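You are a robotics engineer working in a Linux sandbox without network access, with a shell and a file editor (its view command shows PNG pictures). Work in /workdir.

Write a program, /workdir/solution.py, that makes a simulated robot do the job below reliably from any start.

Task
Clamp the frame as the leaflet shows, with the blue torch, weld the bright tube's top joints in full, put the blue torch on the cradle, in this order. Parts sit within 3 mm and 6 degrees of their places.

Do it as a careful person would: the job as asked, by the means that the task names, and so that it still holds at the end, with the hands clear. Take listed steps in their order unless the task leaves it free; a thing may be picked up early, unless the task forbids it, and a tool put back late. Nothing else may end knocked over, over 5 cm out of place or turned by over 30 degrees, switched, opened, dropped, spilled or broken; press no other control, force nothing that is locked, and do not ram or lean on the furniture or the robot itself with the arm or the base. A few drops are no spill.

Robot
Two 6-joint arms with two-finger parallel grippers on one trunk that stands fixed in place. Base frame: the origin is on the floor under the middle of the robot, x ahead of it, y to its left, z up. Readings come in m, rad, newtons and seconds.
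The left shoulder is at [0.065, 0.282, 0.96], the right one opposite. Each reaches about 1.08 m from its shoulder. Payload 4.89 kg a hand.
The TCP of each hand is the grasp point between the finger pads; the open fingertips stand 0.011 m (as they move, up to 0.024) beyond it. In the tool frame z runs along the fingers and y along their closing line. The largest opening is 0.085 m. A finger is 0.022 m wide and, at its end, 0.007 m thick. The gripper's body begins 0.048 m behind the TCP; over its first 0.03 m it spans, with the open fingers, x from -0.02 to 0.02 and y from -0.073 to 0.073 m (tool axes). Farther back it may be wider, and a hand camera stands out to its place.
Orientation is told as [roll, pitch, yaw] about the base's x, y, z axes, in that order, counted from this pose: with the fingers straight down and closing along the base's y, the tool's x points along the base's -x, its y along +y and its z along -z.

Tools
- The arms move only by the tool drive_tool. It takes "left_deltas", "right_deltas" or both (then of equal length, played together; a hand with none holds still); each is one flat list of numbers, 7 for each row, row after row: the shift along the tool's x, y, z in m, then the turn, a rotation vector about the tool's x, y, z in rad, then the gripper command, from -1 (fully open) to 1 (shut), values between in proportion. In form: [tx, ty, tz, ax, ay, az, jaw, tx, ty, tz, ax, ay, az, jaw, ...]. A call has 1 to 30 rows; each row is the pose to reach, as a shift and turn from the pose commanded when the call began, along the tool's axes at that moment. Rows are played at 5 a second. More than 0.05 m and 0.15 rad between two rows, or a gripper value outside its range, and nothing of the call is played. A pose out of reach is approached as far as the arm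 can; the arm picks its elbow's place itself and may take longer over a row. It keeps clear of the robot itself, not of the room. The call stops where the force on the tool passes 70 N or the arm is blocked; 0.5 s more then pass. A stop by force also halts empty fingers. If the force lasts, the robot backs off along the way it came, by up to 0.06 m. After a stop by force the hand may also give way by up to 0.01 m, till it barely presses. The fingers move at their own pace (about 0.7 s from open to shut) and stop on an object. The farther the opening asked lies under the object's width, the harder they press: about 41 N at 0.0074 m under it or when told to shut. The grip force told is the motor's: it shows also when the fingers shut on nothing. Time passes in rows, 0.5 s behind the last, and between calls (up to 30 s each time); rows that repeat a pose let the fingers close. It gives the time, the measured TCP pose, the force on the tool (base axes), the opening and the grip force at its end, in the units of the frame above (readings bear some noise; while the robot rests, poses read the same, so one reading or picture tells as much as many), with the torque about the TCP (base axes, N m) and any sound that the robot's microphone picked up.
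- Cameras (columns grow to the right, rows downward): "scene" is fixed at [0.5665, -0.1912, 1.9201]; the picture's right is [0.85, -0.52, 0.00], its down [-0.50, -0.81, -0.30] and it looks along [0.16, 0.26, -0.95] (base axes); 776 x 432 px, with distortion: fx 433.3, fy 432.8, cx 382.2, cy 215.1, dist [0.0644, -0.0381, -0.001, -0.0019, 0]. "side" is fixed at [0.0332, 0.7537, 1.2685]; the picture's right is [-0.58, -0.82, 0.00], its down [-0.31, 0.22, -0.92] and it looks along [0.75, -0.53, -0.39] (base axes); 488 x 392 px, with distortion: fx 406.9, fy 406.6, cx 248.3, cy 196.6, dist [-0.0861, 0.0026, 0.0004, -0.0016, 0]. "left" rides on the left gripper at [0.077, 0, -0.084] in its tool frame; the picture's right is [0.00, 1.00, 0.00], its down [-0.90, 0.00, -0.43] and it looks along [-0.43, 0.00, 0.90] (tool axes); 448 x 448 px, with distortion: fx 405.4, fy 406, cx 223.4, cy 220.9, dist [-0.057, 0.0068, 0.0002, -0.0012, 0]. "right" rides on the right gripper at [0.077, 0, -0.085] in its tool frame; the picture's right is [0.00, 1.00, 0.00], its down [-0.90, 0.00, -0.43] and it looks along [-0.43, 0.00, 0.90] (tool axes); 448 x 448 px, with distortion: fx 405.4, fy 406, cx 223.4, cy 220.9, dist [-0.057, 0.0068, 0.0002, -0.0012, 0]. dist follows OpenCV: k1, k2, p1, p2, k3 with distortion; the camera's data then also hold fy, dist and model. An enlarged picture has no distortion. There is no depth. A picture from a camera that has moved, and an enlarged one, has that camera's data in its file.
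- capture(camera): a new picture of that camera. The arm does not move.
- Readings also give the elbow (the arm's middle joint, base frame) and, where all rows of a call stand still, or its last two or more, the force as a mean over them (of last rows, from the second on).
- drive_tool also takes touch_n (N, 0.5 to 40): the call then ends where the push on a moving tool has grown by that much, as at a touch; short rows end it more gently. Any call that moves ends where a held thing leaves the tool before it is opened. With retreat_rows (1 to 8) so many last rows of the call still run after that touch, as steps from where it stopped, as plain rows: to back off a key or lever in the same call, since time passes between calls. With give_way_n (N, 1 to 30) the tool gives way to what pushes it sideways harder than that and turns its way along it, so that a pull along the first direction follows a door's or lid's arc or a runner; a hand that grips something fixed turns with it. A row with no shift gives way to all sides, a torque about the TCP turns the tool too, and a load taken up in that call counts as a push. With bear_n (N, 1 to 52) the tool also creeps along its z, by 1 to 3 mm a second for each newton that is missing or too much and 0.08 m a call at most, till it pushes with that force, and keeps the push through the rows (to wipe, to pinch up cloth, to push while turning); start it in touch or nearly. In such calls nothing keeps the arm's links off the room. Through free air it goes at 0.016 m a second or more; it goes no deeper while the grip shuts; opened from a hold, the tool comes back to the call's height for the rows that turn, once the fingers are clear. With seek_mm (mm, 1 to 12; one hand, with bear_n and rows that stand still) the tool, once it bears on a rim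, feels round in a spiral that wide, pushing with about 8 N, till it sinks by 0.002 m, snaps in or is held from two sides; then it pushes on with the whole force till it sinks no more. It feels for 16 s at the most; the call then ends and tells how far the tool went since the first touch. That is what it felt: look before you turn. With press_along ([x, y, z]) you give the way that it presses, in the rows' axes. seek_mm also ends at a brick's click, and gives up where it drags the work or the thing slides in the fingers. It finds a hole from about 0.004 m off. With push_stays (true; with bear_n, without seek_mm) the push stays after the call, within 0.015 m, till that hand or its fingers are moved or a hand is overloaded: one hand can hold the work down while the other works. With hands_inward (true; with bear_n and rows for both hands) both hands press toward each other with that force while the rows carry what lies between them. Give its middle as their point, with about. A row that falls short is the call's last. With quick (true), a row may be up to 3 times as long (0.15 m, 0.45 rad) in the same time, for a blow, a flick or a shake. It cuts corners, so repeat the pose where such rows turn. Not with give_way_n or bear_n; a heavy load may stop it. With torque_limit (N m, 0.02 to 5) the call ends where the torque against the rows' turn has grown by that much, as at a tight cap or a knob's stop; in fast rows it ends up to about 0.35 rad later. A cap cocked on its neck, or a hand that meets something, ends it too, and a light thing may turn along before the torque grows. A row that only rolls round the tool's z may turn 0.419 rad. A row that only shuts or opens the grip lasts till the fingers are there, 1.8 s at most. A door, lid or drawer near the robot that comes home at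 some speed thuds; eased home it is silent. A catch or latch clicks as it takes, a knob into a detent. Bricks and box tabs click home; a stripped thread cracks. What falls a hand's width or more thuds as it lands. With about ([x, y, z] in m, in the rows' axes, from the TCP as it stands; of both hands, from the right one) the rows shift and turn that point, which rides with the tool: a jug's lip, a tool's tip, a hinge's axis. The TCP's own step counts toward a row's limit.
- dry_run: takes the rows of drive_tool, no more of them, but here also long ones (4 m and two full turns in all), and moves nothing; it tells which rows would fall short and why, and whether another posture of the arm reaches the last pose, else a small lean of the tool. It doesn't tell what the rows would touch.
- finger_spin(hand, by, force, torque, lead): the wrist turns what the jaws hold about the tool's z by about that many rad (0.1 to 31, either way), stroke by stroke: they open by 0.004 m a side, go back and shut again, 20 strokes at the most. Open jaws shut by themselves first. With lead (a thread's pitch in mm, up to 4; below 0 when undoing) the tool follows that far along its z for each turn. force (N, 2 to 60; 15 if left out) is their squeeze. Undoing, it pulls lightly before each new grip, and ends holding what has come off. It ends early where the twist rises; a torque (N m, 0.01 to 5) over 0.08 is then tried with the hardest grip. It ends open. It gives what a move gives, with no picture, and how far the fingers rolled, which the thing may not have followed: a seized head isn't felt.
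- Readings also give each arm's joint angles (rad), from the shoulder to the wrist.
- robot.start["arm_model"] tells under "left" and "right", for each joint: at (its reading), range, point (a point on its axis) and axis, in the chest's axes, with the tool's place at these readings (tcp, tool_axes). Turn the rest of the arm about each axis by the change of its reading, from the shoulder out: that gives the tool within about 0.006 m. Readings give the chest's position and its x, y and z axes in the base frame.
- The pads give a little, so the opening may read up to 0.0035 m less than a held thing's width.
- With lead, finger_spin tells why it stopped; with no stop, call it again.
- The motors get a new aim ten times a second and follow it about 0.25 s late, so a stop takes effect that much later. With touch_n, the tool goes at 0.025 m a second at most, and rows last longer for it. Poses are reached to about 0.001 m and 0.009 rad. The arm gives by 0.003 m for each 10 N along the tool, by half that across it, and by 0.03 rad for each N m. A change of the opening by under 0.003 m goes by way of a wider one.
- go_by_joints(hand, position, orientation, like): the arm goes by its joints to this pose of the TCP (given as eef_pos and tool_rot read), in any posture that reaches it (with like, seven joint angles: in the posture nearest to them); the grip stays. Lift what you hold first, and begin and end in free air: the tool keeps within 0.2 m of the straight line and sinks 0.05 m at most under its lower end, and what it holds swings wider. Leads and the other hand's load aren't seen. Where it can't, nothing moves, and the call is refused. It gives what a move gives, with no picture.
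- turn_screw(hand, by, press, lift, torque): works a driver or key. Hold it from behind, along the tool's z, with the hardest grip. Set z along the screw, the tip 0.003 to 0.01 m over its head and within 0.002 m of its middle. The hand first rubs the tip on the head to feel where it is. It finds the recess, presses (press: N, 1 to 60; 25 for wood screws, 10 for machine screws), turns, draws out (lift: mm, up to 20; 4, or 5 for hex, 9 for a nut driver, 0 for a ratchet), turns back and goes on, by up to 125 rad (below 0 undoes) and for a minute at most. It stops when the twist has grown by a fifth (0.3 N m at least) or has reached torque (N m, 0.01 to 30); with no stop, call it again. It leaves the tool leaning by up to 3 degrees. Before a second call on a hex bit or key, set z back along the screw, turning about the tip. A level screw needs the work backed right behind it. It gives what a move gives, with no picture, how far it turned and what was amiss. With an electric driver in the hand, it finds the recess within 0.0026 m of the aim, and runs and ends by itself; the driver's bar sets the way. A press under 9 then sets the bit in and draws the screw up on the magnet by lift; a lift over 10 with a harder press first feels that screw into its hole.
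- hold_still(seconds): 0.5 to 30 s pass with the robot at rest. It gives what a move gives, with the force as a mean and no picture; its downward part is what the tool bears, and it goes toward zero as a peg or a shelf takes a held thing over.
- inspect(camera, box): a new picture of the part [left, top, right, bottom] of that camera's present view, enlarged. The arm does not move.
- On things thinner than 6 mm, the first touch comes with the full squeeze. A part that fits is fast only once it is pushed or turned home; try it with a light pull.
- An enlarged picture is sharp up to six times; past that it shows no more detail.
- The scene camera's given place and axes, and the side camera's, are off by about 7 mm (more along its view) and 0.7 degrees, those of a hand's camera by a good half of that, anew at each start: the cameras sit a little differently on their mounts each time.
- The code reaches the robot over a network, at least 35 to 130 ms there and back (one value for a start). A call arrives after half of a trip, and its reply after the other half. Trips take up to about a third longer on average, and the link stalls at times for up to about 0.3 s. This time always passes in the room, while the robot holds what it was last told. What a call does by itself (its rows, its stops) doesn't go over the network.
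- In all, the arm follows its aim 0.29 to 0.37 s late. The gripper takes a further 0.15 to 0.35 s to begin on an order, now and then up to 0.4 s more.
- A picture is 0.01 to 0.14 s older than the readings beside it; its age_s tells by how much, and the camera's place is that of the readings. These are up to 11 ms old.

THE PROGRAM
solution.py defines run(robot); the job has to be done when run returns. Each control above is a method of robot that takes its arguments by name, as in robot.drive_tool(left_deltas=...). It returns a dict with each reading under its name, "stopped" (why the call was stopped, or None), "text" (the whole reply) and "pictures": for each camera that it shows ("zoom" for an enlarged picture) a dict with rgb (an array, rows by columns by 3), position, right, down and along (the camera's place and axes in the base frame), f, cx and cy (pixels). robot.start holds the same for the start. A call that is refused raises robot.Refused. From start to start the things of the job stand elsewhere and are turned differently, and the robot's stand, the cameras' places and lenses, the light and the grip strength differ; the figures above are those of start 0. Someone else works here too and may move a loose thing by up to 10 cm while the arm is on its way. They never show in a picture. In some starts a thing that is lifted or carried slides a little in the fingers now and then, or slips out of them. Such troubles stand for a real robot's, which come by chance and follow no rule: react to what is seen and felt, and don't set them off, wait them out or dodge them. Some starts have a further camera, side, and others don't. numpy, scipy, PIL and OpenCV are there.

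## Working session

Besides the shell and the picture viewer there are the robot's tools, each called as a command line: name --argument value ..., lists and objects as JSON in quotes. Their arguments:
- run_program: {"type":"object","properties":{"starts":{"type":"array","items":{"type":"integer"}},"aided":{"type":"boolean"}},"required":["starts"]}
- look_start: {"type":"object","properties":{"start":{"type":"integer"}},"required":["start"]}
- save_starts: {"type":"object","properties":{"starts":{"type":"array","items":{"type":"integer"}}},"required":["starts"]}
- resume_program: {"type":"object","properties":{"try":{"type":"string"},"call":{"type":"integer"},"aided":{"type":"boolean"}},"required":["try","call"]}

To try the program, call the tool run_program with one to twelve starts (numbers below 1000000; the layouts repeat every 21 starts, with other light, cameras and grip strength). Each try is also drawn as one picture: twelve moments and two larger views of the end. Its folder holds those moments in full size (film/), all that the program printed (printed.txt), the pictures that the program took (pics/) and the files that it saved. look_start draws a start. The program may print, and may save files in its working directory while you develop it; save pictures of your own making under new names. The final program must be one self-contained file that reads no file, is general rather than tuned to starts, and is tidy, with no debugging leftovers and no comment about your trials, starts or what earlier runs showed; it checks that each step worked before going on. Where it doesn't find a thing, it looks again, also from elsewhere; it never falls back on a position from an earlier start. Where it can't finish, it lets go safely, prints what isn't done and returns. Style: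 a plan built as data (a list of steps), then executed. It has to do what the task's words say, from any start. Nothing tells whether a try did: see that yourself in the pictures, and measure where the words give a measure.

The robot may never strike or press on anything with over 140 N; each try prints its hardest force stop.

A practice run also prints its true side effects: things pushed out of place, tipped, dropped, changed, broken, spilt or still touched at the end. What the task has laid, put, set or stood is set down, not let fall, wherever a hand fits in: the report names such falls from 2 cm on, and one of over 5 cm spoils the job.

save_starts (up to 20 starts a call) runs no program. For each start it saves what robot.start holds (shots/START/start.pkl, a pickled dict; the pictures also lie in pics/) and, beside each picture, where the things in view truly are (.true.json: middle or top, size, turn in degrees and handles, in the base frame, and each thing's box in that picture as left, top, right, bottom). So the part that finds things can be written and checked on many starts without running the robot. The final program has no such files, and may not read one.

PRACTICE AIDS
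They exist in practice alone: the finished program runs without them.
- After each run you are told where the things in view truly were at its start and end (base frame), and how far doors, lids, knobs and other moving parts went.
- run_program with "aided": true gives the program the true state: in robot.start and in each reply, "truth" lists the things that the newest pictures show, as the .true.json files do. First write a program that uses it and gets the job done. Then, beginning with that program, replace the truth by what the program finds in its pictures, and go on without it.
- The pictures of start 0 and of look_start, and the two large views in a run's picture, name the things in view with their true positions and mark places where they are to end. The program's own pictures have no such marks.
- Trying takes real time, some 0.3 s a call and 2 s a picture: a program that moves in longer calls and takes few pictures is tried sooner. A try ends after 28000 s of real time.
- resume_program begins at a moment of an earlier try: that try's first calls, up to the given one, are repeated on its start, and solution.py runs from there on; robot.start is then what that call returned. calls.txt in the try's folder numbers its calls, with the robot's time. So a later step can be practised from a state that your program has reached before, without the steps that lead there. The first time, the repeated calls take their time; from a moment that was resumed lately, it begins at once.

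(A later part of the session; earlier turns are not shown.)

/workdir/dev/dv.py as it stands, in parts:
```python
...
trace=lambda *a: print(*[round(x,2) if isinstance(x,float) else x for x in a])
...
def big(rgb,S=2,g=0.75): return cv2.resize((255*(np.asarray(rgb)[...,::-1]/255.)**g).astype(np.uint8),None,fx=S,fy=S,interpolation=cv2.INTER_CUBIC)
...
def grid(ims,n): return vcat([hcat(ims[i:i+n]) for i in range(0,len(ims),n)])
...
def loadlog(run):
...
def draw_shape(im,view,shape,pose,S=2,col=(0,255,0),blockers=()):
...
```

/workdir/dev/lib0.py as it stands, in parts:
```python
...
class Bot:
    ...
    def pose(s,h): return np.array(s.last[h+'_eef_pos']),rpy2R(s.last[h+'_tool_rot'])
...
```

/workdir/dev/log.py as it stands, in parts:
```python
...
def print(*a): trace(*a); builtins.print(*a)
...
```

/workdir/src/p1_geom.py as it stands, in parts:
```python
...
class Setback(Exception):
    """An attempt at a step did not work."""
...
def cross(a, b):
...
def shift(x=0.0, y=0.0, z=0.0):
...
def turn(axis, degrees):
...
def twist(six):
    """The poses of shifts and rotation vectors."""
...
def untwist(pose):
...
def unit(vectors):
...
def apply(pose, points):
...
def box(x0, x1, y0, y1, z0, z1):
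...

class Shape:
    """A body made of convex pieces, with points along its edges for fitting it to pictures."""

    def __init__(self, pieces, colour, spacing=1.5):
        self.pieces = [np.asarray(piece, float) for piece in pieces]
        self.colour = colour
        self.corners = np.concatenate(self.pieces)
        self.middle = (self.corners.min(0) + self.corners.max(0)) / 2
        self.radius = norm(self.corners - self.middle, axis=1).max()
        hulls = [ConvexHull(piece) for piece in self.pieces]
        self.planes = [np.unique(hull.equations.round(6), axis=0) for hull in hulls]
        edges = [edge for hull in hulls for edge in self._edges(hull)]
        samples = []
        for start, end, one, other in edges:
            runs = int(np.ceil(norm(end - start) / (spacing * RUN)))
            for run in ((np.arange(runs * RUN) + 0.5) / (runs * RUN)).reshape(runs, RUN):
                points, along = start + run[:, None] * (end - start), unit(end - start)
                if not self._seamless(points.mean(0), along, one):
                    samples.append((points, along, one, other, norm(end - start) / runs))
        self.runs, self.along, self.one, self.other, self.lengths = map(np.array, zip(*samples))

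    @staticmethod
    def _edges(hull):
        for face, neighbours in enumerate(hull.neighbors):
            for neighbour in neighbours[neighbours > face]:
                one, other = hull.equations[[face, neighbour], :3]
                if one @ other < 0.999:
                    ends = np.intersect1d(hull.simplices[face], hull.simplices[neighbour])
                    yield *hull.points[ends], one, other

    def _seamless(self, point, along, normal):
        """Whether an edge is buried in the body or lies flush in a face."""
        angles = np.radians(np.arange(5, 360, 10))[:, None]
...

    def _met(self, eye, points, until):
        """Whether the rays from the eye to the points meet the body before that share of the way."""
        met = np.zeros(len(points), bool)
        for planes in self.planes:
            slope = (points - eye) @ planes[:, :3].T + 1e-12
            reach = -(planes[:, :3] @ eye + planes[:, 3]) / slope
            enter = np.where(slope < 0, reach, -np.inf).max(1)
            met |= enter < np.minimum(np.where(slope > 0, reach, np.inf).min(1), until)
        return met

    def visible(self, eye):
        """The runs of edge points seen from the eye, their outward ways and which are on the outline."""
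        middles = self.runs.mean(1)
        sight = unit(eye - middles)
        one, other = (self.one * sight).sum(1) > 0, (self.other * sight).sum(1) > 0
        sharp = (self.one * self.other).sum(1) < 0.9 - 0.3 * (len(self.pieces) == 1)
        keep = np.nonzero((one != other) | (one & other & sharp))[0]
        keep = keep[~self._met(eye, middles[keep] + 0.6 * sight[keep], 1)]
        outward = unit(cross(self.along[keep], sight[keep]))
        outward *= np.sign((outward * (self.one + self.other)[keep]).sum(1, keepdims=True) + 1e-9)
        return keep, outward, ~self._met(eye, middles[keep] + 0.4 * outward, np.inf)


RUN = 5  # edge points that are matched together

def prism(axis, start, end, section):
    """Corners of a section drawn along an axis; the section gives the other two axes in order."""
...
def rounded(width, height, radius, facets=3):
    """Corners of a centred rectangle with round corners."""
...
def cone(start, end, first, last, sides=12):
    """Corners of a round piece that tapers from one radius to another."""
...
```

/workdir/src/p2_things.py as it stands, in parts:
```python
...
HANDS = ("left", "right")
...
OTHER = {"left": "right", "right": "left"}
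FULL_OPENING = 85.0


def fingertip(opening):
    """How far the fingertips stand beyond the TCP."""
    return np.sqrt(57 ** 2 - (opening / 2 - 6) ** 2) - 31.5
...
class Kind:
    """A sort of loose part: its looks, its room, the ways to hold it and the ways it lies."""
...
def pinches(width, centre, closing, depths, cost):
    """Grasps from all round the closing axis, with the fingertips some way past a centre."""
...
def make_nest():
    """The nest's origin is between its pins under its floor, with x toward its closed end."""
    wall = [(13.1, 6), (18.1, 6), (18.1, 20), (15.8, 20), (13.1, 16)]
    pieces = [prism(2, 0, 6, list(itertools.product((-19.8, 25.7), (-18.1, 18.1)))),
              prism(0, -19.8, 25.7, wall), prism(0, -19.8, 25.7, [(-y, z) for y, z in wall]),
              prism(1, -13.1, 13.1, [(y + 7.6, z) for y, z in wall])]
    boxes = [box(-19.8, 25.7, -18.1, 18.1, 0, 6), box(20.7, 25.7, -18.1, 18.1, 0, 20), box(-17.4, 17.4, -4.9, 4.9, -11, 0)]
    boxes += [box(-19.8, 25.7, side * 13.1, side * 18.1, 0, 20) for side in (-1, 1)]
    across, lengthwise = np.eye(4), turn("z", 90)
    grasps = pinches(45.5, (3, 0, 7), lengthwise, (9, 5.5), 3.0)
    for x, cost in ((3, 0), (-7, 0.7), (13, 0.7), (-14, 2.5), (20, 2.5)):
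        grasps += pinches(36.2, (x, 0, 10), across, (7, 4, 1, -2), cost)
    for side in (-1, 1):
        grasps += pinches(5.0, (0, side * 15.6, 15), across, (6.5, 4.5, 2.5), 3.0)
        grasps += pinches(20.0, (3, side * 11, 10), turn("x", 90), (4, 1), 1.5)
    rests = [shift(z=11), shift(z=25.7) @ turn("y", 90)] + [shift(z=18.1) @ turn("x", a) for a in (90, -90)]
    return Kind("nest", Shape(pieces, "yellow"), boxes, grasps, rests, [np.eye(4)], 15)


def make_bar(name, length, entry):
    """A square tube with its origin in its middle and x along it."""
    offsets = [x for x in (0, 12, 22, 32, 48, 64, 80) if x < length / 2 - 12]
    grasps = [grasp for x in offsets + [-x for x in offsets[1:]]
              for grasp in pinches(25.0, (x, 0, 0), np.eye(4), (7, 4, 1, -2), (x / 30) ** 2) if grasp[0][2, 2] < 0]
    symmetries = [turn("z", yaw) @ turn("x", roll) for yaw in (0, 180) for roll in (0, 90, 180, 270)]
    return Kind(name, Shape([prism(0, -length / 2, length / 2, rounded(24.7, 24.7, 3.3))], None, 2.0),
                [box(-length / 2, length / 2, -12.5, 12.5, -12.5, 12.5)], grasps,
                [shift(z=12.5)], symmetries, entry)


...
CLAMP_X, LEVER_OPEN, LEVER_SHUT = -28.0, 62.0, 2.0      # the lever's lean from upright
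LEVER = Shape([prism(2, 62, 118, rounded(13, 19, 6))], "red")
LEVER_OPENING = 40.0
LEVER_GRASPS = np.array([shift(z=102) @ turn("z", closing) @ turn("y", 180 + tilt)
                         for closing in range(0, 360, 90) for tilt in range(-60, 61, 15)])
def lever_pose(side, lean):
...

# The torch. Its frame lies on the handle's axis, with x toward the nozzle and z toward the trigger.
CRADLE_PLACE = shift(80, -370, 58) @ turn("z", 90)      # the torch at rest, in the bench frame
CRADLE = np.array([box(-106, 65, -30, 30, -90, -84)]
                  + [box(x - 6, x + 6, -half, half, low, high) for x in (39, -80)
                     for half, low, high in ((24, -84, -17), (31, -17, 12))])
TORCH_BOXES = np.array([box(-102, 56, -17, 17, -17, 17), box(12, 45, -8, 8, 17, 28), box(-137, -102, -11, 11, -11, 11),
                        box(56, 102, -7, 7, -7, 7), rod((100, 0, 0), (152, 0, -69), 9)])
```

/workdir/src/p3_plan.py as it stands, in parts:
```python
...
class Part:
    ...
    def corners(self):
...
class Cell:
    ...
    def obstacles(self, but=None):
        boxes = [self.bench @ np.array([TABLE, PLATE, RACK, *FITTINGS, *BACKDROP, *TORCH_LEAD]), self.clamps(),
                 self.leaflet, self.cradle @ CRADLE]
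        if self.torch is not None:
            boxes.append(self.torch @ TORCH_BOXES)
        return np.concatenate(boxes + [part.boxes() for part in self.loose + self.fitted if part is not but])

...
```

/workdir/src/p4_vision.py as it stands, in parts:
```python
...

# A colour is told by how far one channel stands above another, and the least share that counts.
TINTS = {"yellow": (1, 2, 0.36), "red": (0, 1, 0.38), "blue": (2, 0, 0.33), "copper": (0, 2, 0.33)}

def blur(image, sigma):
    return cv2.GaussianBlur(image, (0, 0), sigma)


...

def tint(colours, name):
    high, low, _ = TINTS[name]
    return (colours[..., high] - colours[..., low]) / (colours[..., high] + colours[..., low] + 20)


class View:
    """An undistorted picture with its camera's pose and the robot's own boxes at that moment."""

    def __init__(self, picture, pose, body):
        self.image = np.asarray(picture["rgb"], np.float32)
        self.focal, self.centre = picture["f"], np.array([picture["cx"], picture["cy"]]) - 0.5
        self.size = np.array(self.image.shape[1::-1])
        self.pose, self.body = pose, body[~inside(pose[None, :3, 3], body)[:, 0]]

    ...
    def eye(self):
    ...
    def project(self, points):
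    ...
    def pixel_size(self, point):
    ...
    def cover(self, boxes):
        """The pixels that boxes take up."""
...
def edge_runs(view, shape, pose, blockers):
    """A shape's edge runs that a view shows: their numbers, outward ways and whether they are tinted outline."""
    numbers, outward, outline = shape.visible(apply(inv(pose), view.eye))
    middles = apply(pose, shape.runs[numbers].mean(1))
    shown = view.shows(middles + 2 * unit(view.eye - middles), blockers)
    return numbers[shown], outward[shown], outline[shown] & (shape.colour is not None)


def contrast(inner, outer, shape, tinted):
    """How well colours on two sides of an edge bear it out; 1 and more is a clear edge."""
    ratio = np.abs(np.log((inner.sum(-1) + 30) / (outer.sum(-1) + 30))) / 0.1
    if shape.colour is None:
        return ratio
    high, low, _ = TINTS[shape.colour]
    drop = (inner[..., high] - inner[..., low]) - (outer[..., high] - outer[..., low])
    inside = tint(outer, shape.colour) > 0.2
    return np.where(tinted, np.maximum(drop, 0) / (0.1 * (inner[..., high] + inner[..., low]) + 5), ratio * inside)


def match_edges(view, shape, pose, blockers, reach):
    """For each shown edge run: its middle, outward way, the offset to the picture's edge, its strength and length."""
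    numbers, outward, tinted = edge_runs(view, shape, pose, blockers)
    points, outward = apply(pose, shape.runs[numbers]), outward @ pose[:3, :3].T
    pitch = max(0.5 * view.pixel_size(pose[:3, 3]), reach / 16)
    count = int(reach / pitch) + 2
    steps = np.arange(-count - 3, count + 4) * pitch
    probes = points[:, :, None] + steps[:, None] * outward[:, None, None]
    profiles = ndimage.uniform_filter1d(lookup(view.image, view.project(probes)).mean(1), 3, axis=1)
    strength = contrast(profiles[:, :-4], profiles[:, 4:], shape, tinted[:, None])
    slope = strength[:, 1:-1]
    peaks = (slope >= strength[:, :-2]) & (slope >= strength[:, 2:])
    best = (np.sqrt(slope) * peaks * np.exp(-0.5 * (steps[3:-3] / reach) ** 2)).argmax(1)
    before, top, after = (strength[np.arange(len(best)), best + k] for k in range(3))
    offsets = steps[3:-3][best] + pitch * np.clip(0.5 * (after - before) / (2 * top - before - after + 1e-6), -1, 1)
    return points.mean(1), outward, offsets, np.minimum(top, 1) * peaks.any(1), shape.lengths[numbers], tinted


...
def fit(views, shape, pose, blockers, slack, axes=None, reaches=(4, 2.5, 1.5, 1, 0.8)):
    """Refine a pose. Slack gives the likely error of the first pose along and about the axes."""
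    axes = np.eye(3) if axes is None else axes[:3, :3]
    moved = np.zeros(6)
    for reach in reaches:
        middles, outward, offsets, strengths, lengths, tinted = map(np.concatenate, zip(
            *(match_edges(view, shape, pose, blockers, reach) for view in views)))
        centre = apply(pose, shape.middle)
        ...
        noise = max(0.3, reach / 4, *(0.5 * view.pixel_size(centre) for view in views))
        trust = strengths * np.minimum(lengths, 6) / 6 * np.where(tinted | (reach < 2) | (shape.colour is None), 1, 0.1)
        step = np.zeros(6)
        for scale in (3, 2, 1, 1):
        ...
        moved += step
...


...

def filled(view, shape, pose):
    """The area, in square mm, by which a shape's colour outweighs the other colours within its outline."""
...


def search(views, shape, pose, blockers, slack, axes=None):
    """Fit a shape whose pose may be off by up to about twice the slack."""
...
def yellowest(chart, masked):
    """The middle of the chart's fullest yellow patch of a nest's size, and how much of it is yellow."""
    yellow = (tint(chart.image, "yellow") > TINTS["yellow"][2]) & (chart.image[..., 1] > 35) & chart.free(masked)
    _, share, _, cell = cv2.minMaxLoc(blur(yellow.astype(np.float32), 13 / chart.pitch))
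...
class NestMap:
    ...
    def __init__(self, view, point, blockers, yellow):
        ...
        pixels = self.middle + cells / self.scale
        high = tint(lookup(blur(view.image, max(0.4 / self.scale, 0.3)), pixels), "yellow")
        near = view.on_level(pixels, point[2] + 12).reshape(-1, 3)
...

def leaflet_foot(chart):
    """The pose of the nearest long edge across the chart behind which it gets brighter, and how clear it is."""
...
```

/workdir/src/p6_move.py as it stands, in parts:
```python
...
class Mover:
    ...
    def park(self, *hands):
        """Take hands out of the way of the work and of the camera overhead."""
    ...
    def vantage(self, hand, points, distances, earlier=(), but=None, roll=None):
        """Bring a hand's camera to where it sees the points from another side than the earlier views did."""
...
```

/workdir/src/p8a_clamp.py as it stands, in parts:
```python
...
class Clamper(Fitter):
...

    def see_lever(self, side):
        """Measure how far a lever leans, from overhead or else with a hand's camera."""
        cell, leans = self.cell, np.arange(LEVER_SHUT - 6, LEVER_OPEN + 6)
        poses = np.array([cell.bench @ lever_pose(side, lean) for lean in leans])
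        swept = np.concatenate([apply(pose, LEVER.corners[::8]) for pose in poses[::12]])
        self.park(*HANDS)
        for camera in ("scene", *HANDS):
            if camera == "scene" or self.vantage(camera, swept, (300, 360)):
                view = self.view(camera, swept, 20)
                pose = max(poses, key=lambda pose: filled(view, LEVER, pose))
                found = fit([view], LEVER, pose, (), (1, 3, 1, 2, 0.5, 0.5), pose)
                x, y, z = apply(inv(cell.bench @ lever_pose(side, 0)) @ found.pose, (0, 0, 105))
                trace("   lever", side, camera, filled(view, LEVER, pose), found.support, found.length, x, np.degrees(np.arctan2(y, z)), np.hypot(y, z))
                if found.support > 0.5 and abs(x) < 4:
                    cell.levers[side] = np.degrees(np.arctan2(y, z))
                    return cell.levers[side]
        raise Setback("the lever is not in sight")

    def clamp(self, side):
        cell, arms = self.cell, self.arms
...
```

View /workdir/m1.png

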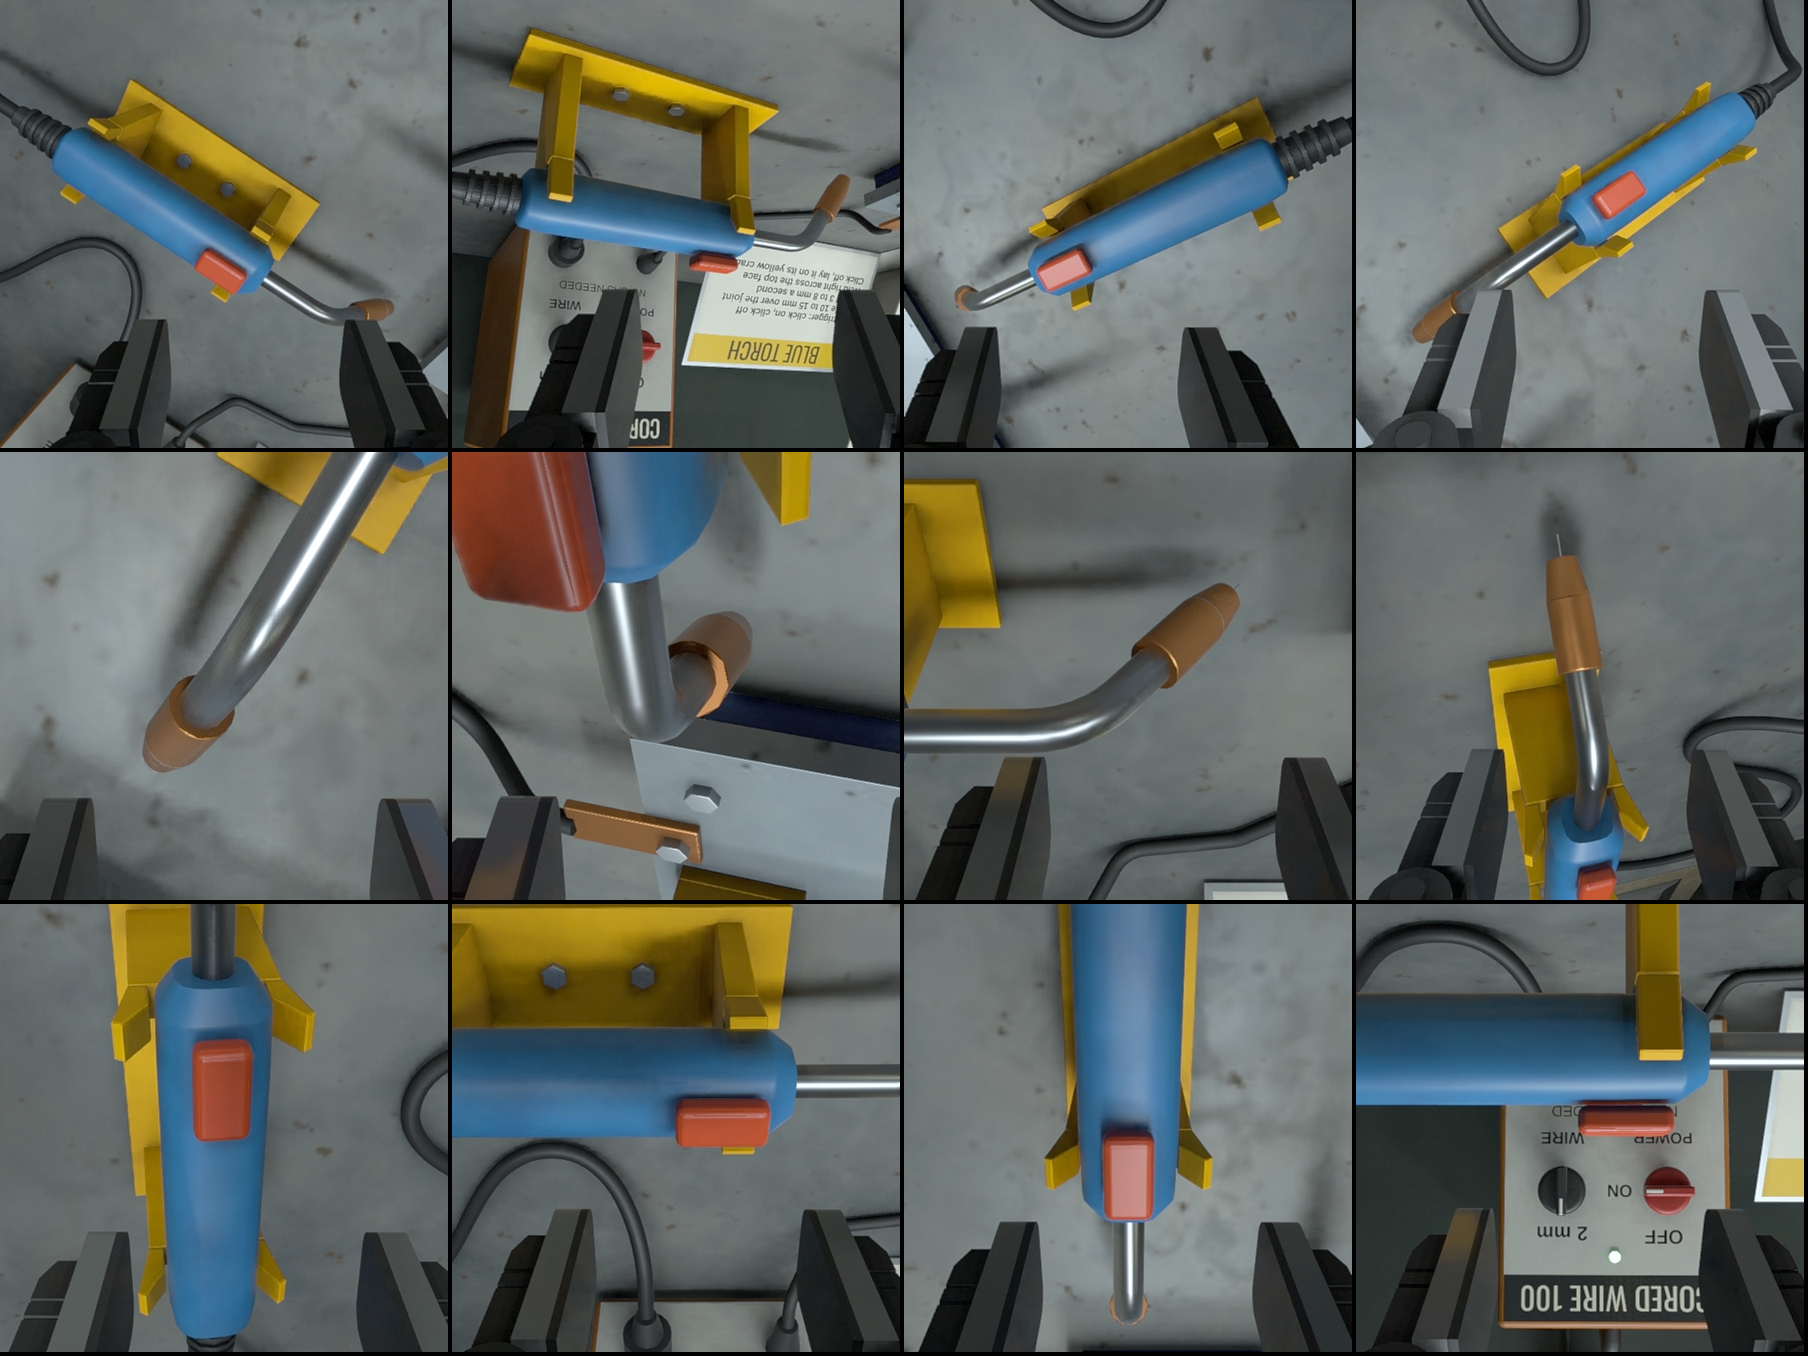

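```bash
cd /workdir; cat > dev/t_tm.py <<'EOF'
exec(open('dev/dv.py').read())
from scipy.optimize import minimize
L=loadlog('013_start9'); T=[e for e in L if e['tag']=='torch'][1:]; P=T[0]['bench']@CRADLE_PLACE
def maps(kind):
    out=[]
    for e in T:
        im=e['view'].image; R,G,B=im.transpose(2,0,1)
        blue=(B-R)/(B+R+20); red=(R-G)/(R+G+20); yel=(G-B)/(G+B+20); cop=(R-B)/(R+B+20)
        isy=(yel>.4); isr=(red>.14)&(yel<.16)
        if kind=='blue': m=np.clip((blue-.17)/.08,-1,1)*~(isy|isr|(red>.1))
        if kind=='red': m=np.clip((red-.1)/.08,-1,1)*~(yel>.2)
        if kind=='copper': m=np.clip((cop-.2)/.1,-1,1)*~(isy|isr)
        m=m*(1-e['view'].cover(e['view'].body[:6]))
        out.append(np.cumsum(np.pad(m,((0,0),(1,0))),axis=1))
    return out
def area(C,pts):
    "sum of a map within a convex outline, sub-pixel"
    h=ConvexHull(pts); ys=np.arange(max(0,int(pts[:,1].min())),min(447,int(pts[:,1].max())+1)+1)
    a,b,c=h.equations.T; x=-(c[:,None]+b[:,None]*ys)/(a[:,None]+1e-9)
    lo=np.where(a[:,None]<0,x,-1e9).max(0); hi=np.where(a[:,None]>=0,x,1e9).min(0); hi=np.maximum(hi,lo)
    f=lambda x: ndimage.map_coordinates(C,(ys,np.clip(x+.5,0,448)),order=1)
    return (f(hi)-f(lo)).sum() if len(ys) else 0
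def ring(x,w,h,r,y,z): return prism(0,x,x,rounded(w,h,min(r,w/2,h/2),4))+(0,y,z)
def handle(p):
    x0,x1,x2,x3,w,h,r,w0,w3,y,z,w1,h1=p
    return np.concatenate([ring(x0,w0,w0,r*w0/w,y,z),ring(x1,w1,h1,r,y,z),ring(x2,w,h,r,y,z),ring(x3,w3,w3,r*w3/w,y,z)])
def trigger(p):
    x0,x1,w,z0,z1,r,y=p
    return np.concatenate([prism(2,z0+1,z1-1,rounded(x1-x0,w,r)),prism(2,z0,z1,rounded(x1-x0-2,w-2,r-1))])+((x0+x1)/2,y,0)
def nozzle(p):
    x,z,a,l,l2,r,r2,y=p; d=np.array([np.cos(np.radians(a)),0,-np.sin(np.radians(a))]); tip=np.array([x,y,z])
    return np.concatenate([cone(tip-l*d,tip-l2*d,r,r,24),cone(tip-l2*d,tip,r,r2,24)])
ims=[big(e['rgb'],1,.7) for e in T]
for kind,model,p0 in (('copper',nozzle,[148,-63,55,44,14,8,5,0]),('red',trigger,[14,45,16,20,28,3,0]),('blue',handle,[-102,-92,48,56,34,34,10,24,24,0,0,34,34])):
    C=maps(kind)
    f=lambda p: -sum(area(c,e['view'].project(apply(P,model(p))))*e['view'].pixel_size(apply(P,model(p)).mean(0)) for c,e in zip(C,T) if ((apply(P,model(p))-e['view'].eye)@e['view'].pose[:3,2]).min()>20)
    r=minimize(f,p0,method='Powell',options=dict(xtol=.02,ftol=1e-5,maxfev=2500)); print(kind,np.round(r.x,2).tolist(),r.fun,f(p0))
    for im,e in zip(ims,T):
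        h=cv2.convexHull((e['view'].project(apply(P,model(r.x)))*16).astype(np.int32)); cv2.polylines(im,[h],True,(0,255,0),1,cv2.LINE_AA,4)
cv2.imwrite('m1.png',grid(ims,4))
EOF
timeout 560 python3 -u dev/t_tm.py
```

```text
copper [148.47, -61.22, 53.48, 32.81, 13.16, 7.51, 4.79, 0.17] -3223.8478772821613 -2167.749756544474
red [15.08, 44.6, 15.61, 18.92, 26.64, 3.03, 0.18] -7308.845065904936 -6387.279908217173
blue [-93.99, -84.97, 45.18, 54.6, 32.75, 32.01, 10.45, 27.49, 21.76, 0.22, 1.36, 32.84, 32.85] -70314.6006185957 -65193.42203735311
```

View /workdir/m1.png

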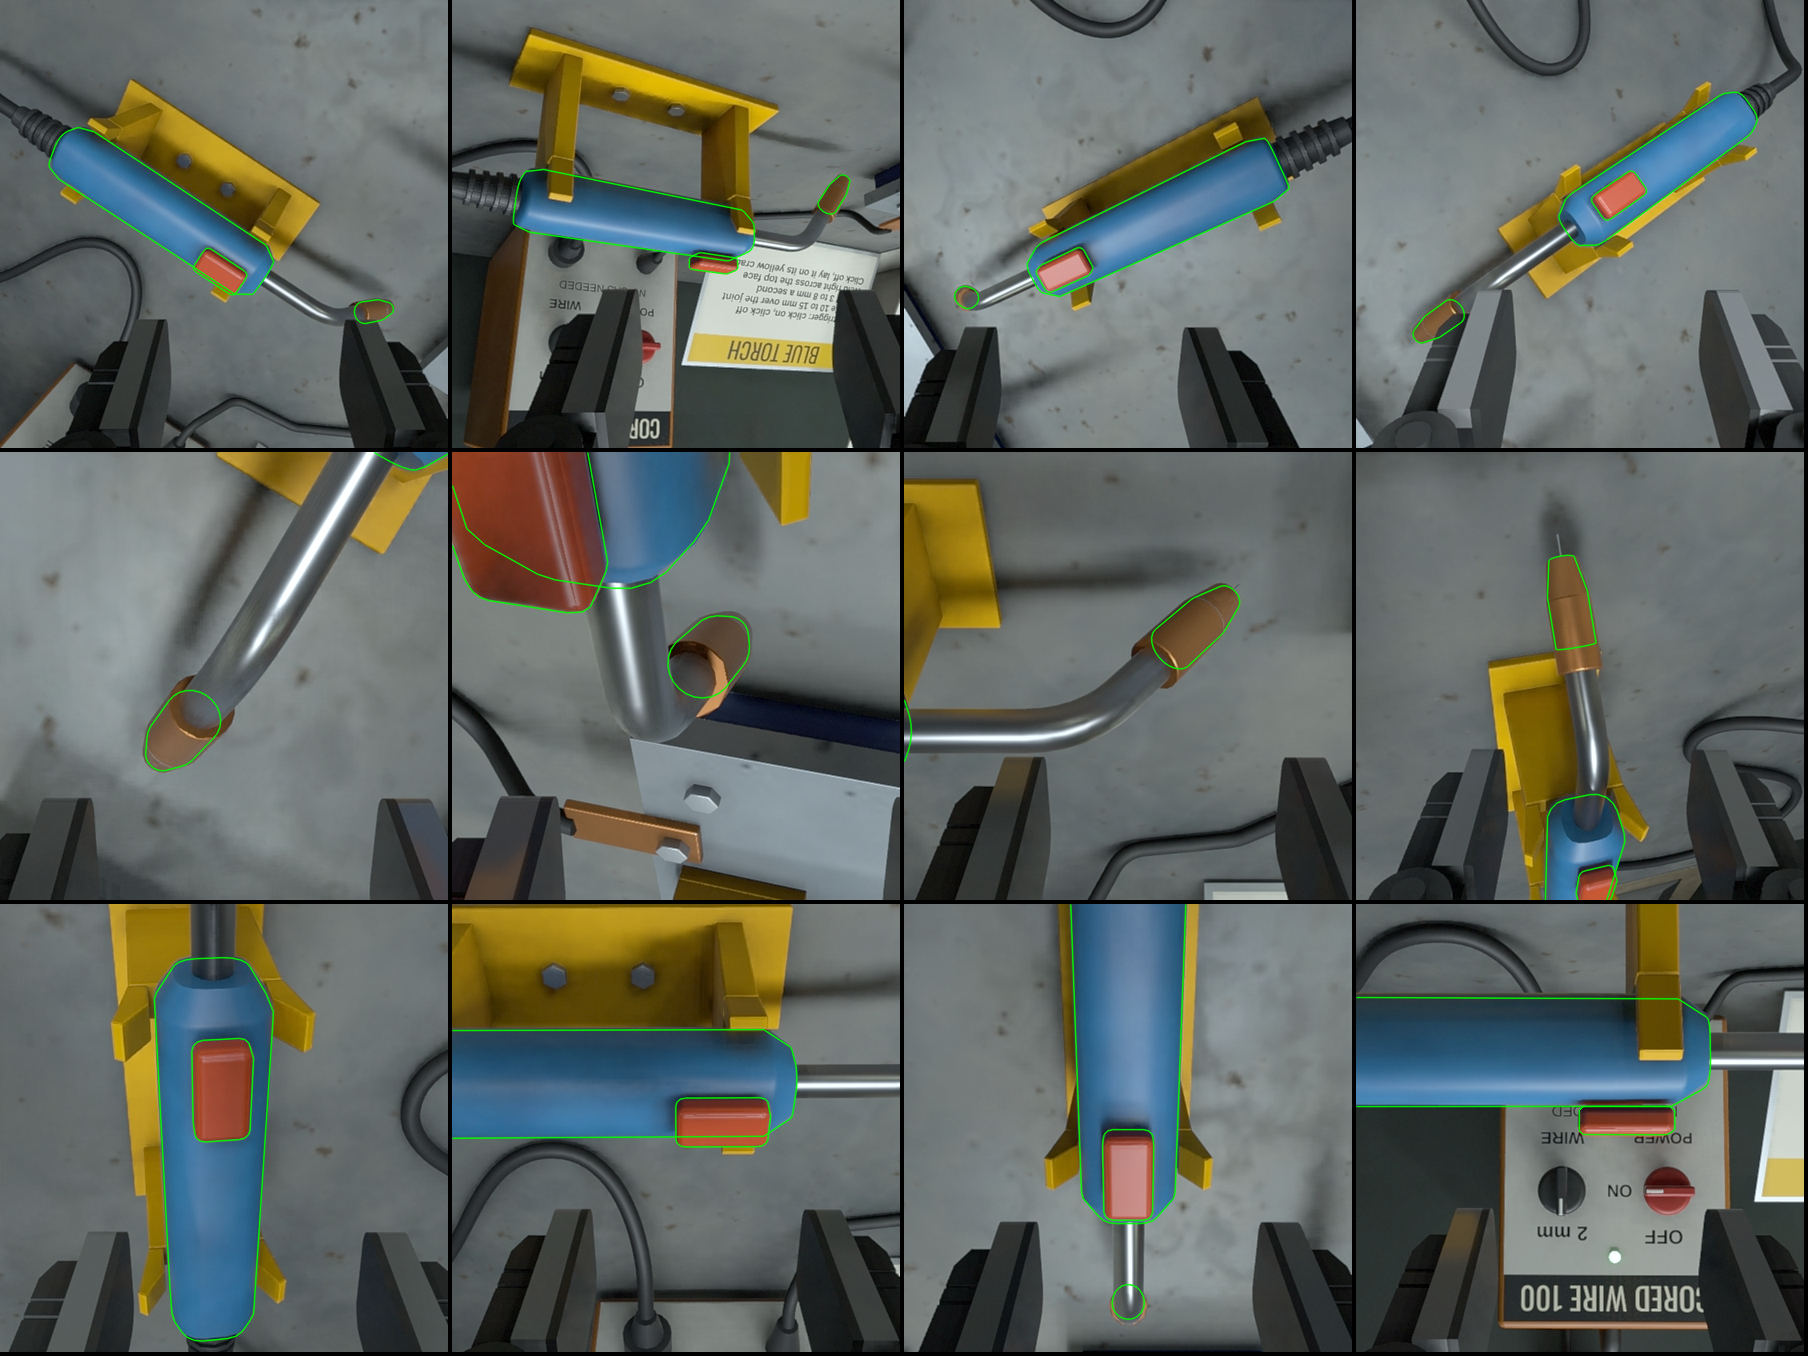

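```bash
cd /workdir; cat > dev/ed.py <<'EOF'
def sub(f,a,b,n=1):
    f='/workdir/src/'+f if '/' not in f else f
    s=open(f).read(); assert s.count(a)==n,(f,a,s.count(a)); open(f,'w').write(s.replace(a,b))
def cut(f,a,b,new=''):
    "replace from the start of a up to (not including) b; b=None: to the end"
    f='/workdir/src/'+f if '/' not in f else f
    s=open(f).read(); assert s.count(a)==1,(f,a,s.count(a)); i=s.index(a); j=len(s) if b is None else s.index(b,i+1); open(f,'w').write(s[:i]+new+s[j:])
EOF
python3 - <<'EOF'
exec(open('dev/ed.py').read())
cut('p1_geom.py','class Shape:','    @staticmethod','''class Shape:
    """A body made of convex pieces, with points along its edges for fitting it to pictures.

    Pieces for which no hue is given only hide the others. Edges that bend by less than crease show in outline alone.
    """

    def __init__(self, pieces, hues, crease, spacing=1.5):
        self.pieces, self.crease = [np.asarray(piece, float) for piece in pieces], np.cos(np.radians(crease))
        self.corners = np.concatenate(self.pieces)
        self.middle = (self.corners.min(0) + self.corners.max(0)) / 2
        self.radius = norm(self.corners - self.middle, axis=1).max()
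        hulls = [ConvexHull(piece) for piece in self.pieces]
        self.planes = [np.unique(hull.equations.round(6), axis=0) for hull in hulls]
        samples = []
        for hull, hue in zip(hulls, hues):
            for start, end, one, other in self._edges(hull):
                runs = int(np.ceil(norm(end - start) / (spacing * RUN)))
                for run in ((np.arange(runs * RUN) + 0.5) / (runs * RUN)).reshape(runs, RUN):
                    points, along = start + run[:, None] * (end - start), unit(end - start)
                    if not self._seamless(points.mean(0), along, one):
                        samples.append((points, along, one, other, norm(end - start) / runs, hue))
        self.runs, self.along, self.one, self.other, self.lengths, self.hues = map(np.array, zip(*samples))
        self.alike = (np.array(hues)[:, None] == self.hues).all(-1)

''')
cut('p1_geom.py','    def _met(','RUN = 5','''    def _met(self, eye, points, until):
        """For each piece, whether the rays from the eye to the points meet it before that share of the way."""
        met = []
        for planes in self.planes:
            slope = (points - eye) @ planes[:, :3].T + 1e-12
            reach = -(planes[:, :3] @ eye + planes[:, 3]) / slope
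            enter = np.where(slope < 0, reach, -np.inf).max(1)
            met.append(enter < np.minimum(np.where(slope > 0, reach, np.inf).min(1), until))
        return np.array(met)

    def visible(self, eye):
        """The runs of edge points seen from the eye, their outward ways and which are on the outline of their hue."""
        middles = self.runs.mean(1)
        sight = unit(eye - middles)
        one, other = (self.one * sight).sum(1) > 0, (self.other * sight).sum(1) > 0
        keep = np.nonzero((one != other) | (one & other & ((self.one * self.other).sum(1) < self.crease)))[0]
        keep = keep[~self._met(eye, middles[keep] + 0.6 * sight[keep], 1).any(0)]
        outward = unit(cross(self.along[keep], sight[keep]))
        outward *= np.sign((outward * (self.one + self.other)[keep]).sum(1, keepdims=True) + 1e-9)
        behind = self._met(eye, middles[keep] + 0.4 * outward, np.inf)[:len(self.alike)]
        return keep, outward, ~(behind & self.alike[:, keep]).any(0)


''')
sub('p2_things.py','''FULL_OPENING = 85.0
''','''FULL_OPENING = 85.0

# A hue is told by how far one colour channel stands above another.
GREY, YELLOW, RED, BLUE, COPPER = np.array([(0, 0, 0), (0, 1, -1), (1, -1, 0), (-1, 0, 1), (1, 0, -1)], np.float32)
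''')
sub('p2_things.py','Shape(pieces, "yellow")','Shape(pieces, [YELLOW] * 4, 25)')
sub('p2_things.py','3.3))], None, 2.0)','3.3))], [GREY], 53, 2.0)')
sub('p2_things.py','''LEVER = Shape([prism(2, 62, 118, rounded(13, 19, 6))], "red")
LEVER_OPENING = 40.0
''','''LEVER_HANDLE, LEVER_OPENING = np.array([0, 0, 94.0]), 40.0
''')
cut('p2_things.py','# The torch. Its frame',None,'''# The torch. Its frame lies on the handle's axis, with x toward the nozzle and z toward the trigger.
NOZZLE = shift(148.5, 0, -62.2) @ turn("y", -35)        # at the nozzle's tip, with z up its axis
TRIGGER = np.array([30.0, 0, 26])       # the middle of its top
CRADLE = np.array([box(-106, 65, -30, 30, -91, -85)]       # in the frame of the torch that lies on it
                  + [box(x - 6, x + 6, -half, half, low, high) for x in (39, -80)
                     for half, low, high in ((24, -85, -18), (31, -18, 11))])


def make_torch():
    handle = np.concatenate([prism(0, x, x, rounded(size, size, size / 3.1, 4))
                             for x, size in ((-94, 27.5), (-85, 33), (45, 33), (54.6, 22))])
    trigger = prism(2, 18, 25.5, np.add(rounded(29.5, 15.6, 3), (TRIGGER[0], 0)))
    nozzle = apply(NOZZLE, np.concatenate([cone((0, 0, 0), (0, 0, 13), 4.8, 7.7, 16), cone((0, 0, 13), (0, 0, 42), 7.7, 7.7, 16)]))
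    bend = [(54, 0, 0), (92, 0, 0), (111, 0, -10), apply(NOZZLE, (0, 0, 42))]
    neck = [cone(a, b, 6, 6) for a, b in zip(bend, bend[1:])]
    boxes = [box(-95, 55, -16.5, 16.5, -16.5, 16.5), box(15, 45, -8, 8, 16.5, 26), box(-137, -95, -11, 11, -11, 11),
             box(55, 103, -6, 6, -6, 6), NOZZLE @ box(-8, 8, -8, 8, 0, 72)]
    grasps = [grasp for x in (-10, -20, -30, -40) for grasp in pinches(33.0, (x, 0, 0), np.eye(4), (12, 8), -x / 20)]
    return Kind("torch", Shape([handle, trigger, nozzle, *neck], [BLUE, RED, COPPER], 120), boxes, grasps, [], [np.eye(4)], 32)


TORCH = make_torch()
CRADLE_PLACE = shift(80, -370, 59) @ turn("z", 90)
JOINT_Y, JOINT_HALF = 62.0, 12.5
''')
sub('p3_plan.py','self.torch @ TORCH_BOXES','self.torch @ TORCH.boxes')
cut('p4_vision.py','# A colour is told','def blur','''VIVID = 0.36        # the tint from which a colour counts


''')
cut('p4_vision.py','def tint(','class View','''def tint(colours, hue):
    return (colours * hue).sum(-1) / ((colours * np.abs(hue)).sum(-1) + 20)


''')
sub('p4_vision.py','outline[shown] & (shape.colour is not None)','outline[shown] & shape.hues[numbers[shown]].any(1)')
cut('p4_vision.py','def contrast(','def match_edges','''def contrast(inner, outer, hues, tinted):
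    """How well colours on two sides of an edge bear it out; 1 and more is a clear edge."""
    ratio = np.abs(np.log((inner.sum(-1) + 30) / (outer.sum(-1) + 30))) / 0.1
    if not hues.any():
        return ratio
    drop = np.maximum(((inner - outer) * hues).sum(-1), 0) / (0.1 * (inner * np.abs(hues)).sum(-1) + 5)
    return np.where(tinted, drop, ratio * (tint(outer, hues) > 0.2))


''')
sub('p4_vision.py','profiles[:, 4:], shape, tinted[:, None])','profiles[:, 4:], shape.hues[numbers, None], tinted[:, None])')
sub('p4_vision.py','(shape.colour is None), 1, 0.1)','~shape.hues.any(), 1, 0.1)')
sub('p4_vision.py','contrast(inner, outer, shape, tinted)','contrast(inner, outer, shape.hues[numbers], tinted)')
cut('p4_vision.py','def filled(','def search(')
sub('p4_vision.py','''tint(chart.image, "yellow") > TINTS["yellow"][2]''','tint(chart.image, YELLOW) > VIVID')
sub('p4_vision.py','''pixels), "yellow")''','pixels), YELLOW)')
sub('p4_vision.py','''TINTS["yellow"][2]''','VIVID')
sub('p4_vision.py','def leaflet_foot(','''def patches(image, hue, least=VIVID):
    """The pixels of each patch of a hue that no other hue outdoes, the largest first."""
    tints = tint(blur(image, 0.7), hue)
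    labels, _ = ndimage.label((tints > least) & (tints > tint(image, YELLOW) + 0.15))
    found = [np.argwhere(labels[window] == number)[:, ::-1] + (window[1].start, window[0].start)
             for number, window in enumerate(ndimage.find_objects(labels), 1)]
    return sorted(found, key=len, reverse=True)


def leaflet_foot(''')
cut('p8a_clamp.py','    def see_lever','    def clamp(','''    def see_lever(self, side):
        """Measure how far a lever leans by the middle of its red handle, from overhead or else from close by."""
        cell, leans = self.cell, np.arange(LEVER_SHUT - 8, LEVER_OPEN + 8, 0.5)
        swing = np.array([apply(cell.bench @ lever_pose(side, lean), LEVER_HANDLE) for lean in leans])
        self.park(*HANDS)
        for camera in ("scene", *HANDS):
            if camera == "scene" or self.vantage(camera, swing[::10], (300, 360)):
                view = self.view(camera, swing, 45)
                scale = view.pixel_size(swing.mean(0))
                for pixels in patches(view.image, RED)[:3]:
                    misses = norm(view.project(swing) - pixels.mean(0), axis=1) * scale
                    trace("   lever", side, camera, len(pixels) * scale ** 2, misses.min(), leans[misses.argmin()])
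                    if len(pixels) * scale ** 2 > 120 and misses.min() < 4:
                        cell.levers[side] = leans[misses.argmin()]
                        return cell.levers[side]
        raise Setback("the lever is not in sight")

''')
EOF
cat > dev/t_lv.py <<'EOF'
exec(open('dev/dv.py').read())
L=loadlog('013_start9')
for n in (0,1,2,15,16,17):
    e=L[n]; view=e['view']; side=-1 if n<15 else 1; leans=np.arange(-6,70,.5)
    swing = np.array([apply(e['bench'] @ lever_pose(side, lean), LEVER_HANDLE) for lean in leans]); scale = view.pixel_size(swing.mean(0))
    for pixels in patches(view.image, RED)[:2]:
        misses = norm(view.project(swing) - pixels.mean(0), axis=1) * scale
        print(n,len(pixels)*scale**2,misses.min(),leans[misses.argmin()])
T=[e for e in L if e['tag']=='torch']; P=T[0]['bench']@CRADLE_PLACE; ims=[]
print(len(TORCH.grasps),len(TORCH.shape.runs))
for e in T:
    t=time.time(); f=fit([e['view']],TORCH.shape,P@twist((1,1,1,1,1,1)),P@CRADLE,(3,3,3,2,2,2),P); print(round(f.support,2),round(f.length),untwist(inv(P)@f.pose),f.spread,round(time.time()-t,2))
    im=big(e['rgb'],1,.7); draw_shape(im,e['view'],TORCH.shape,P,1,blockers=P@CRADLE); ims.append(im)
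f=fit([e['view'] for e in T[1:]],TORCH.shape,P@twist((1,1,1,1,1,1)),P@CRADLE,(3,3,3,2,2,2),P); print(round(f.support,2),round(f.length),untwist(inv(P)@f.pose),f.spread)
cv2.imwrite('m1.png',grid(ims[:1]+ims[1:3]+ims[7:9],3))
EOF
timeout 200 python3 -u dev/t_lv.py
```

```text
0 661.7566289629619 0.2682572484351979 61.5
1 591.1800156154571 0.5093270667588882 62.0
2 612.751794279365 1.0207253917576655 62.5
15 660.3224628243013 0.13675703745288884 61.5
16 723.3369789573585 0.6953850159935636 62.0
17 568.0160062989054 0.40197370415724715 62.0
17 0.7352958010341818 22.364839935931084 0.5
276 549
0.86 266 [-0.2  0.2 -1.1  0.3 -0.3 -0.2] [0.3 0.2 1.3 0.4 0.3 0.2] 0.05
0.85 481 [ 0.2  0.2 -1.3  0.5 -0.   0.1] [0.1 0.2 0.3 0.3 0.1 0.1] 0.06
0.66 489 [ 1.2 -1.8 -0.6  2.4  0.1 -0.6] [0.2 0.6 0.2 0.5 0.1 0.3] 0.06
0.66 377 [-0.2  0.1 -0.8 -0.1 -0.1  0. ] [0.2 0.3 0.5 0.5 0.2 0.1] 0.05
0.74 251 [ 0.5 -0.   0.2 -0.2 -0.1 -0. ] [0.3 0.1 0.5 0.2 0.2 0.1] 0.05
0.61 117 [ 0.9 -0.4  3.2  0.3  0.6 -0.1] [0.4 1.  2.4 1.1 0.8 0.7] 0.04
0.46 147 [-0.6  0.  -0.6  0.  -0.7  0.3] [1.8 1.1 1.5 1.  0.2 0.7] 0.05
0.87 107 [-1.6  1.6  4.3  0.2 -0.6  1.3] [0.4 2.2 2.  1.4 0.7 1.3] 0.04
0.72 297 [-0.5 -0.1 -2.5  0.5 -1.4  0. ] [0.7 0.1 0.3 0.2 0.5 0.2] 0.05
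0.78 323 [ 0.4  0.3 -0.   0.   0.1 -0. ] [0.4 0.3 0.5 0.4 0.2 0.1] 0.06
0.85 312 [-0.3  1.2  1.1  2.6  0.4 -0.5] [0.2 0.4 0.5 0.6 0.4 0.3] 0.06
0.73 219 [ 0.6  0.1 -1.   0.1 -0.   0.5] [0.8 0.4 1.2 0.6 0.3 0.3] 0.05
0.73 212 [-0.8  3.3  0.8  0.7  0.1 -0.2] [0.4 1.3 0.2 1.  0.5 1.5] 0.07
0.62 3364 [ 0.   0.3 -0.4  0.1  0.1 -0. ] [0.  0.  0.  0.1 0.  0. ]
```

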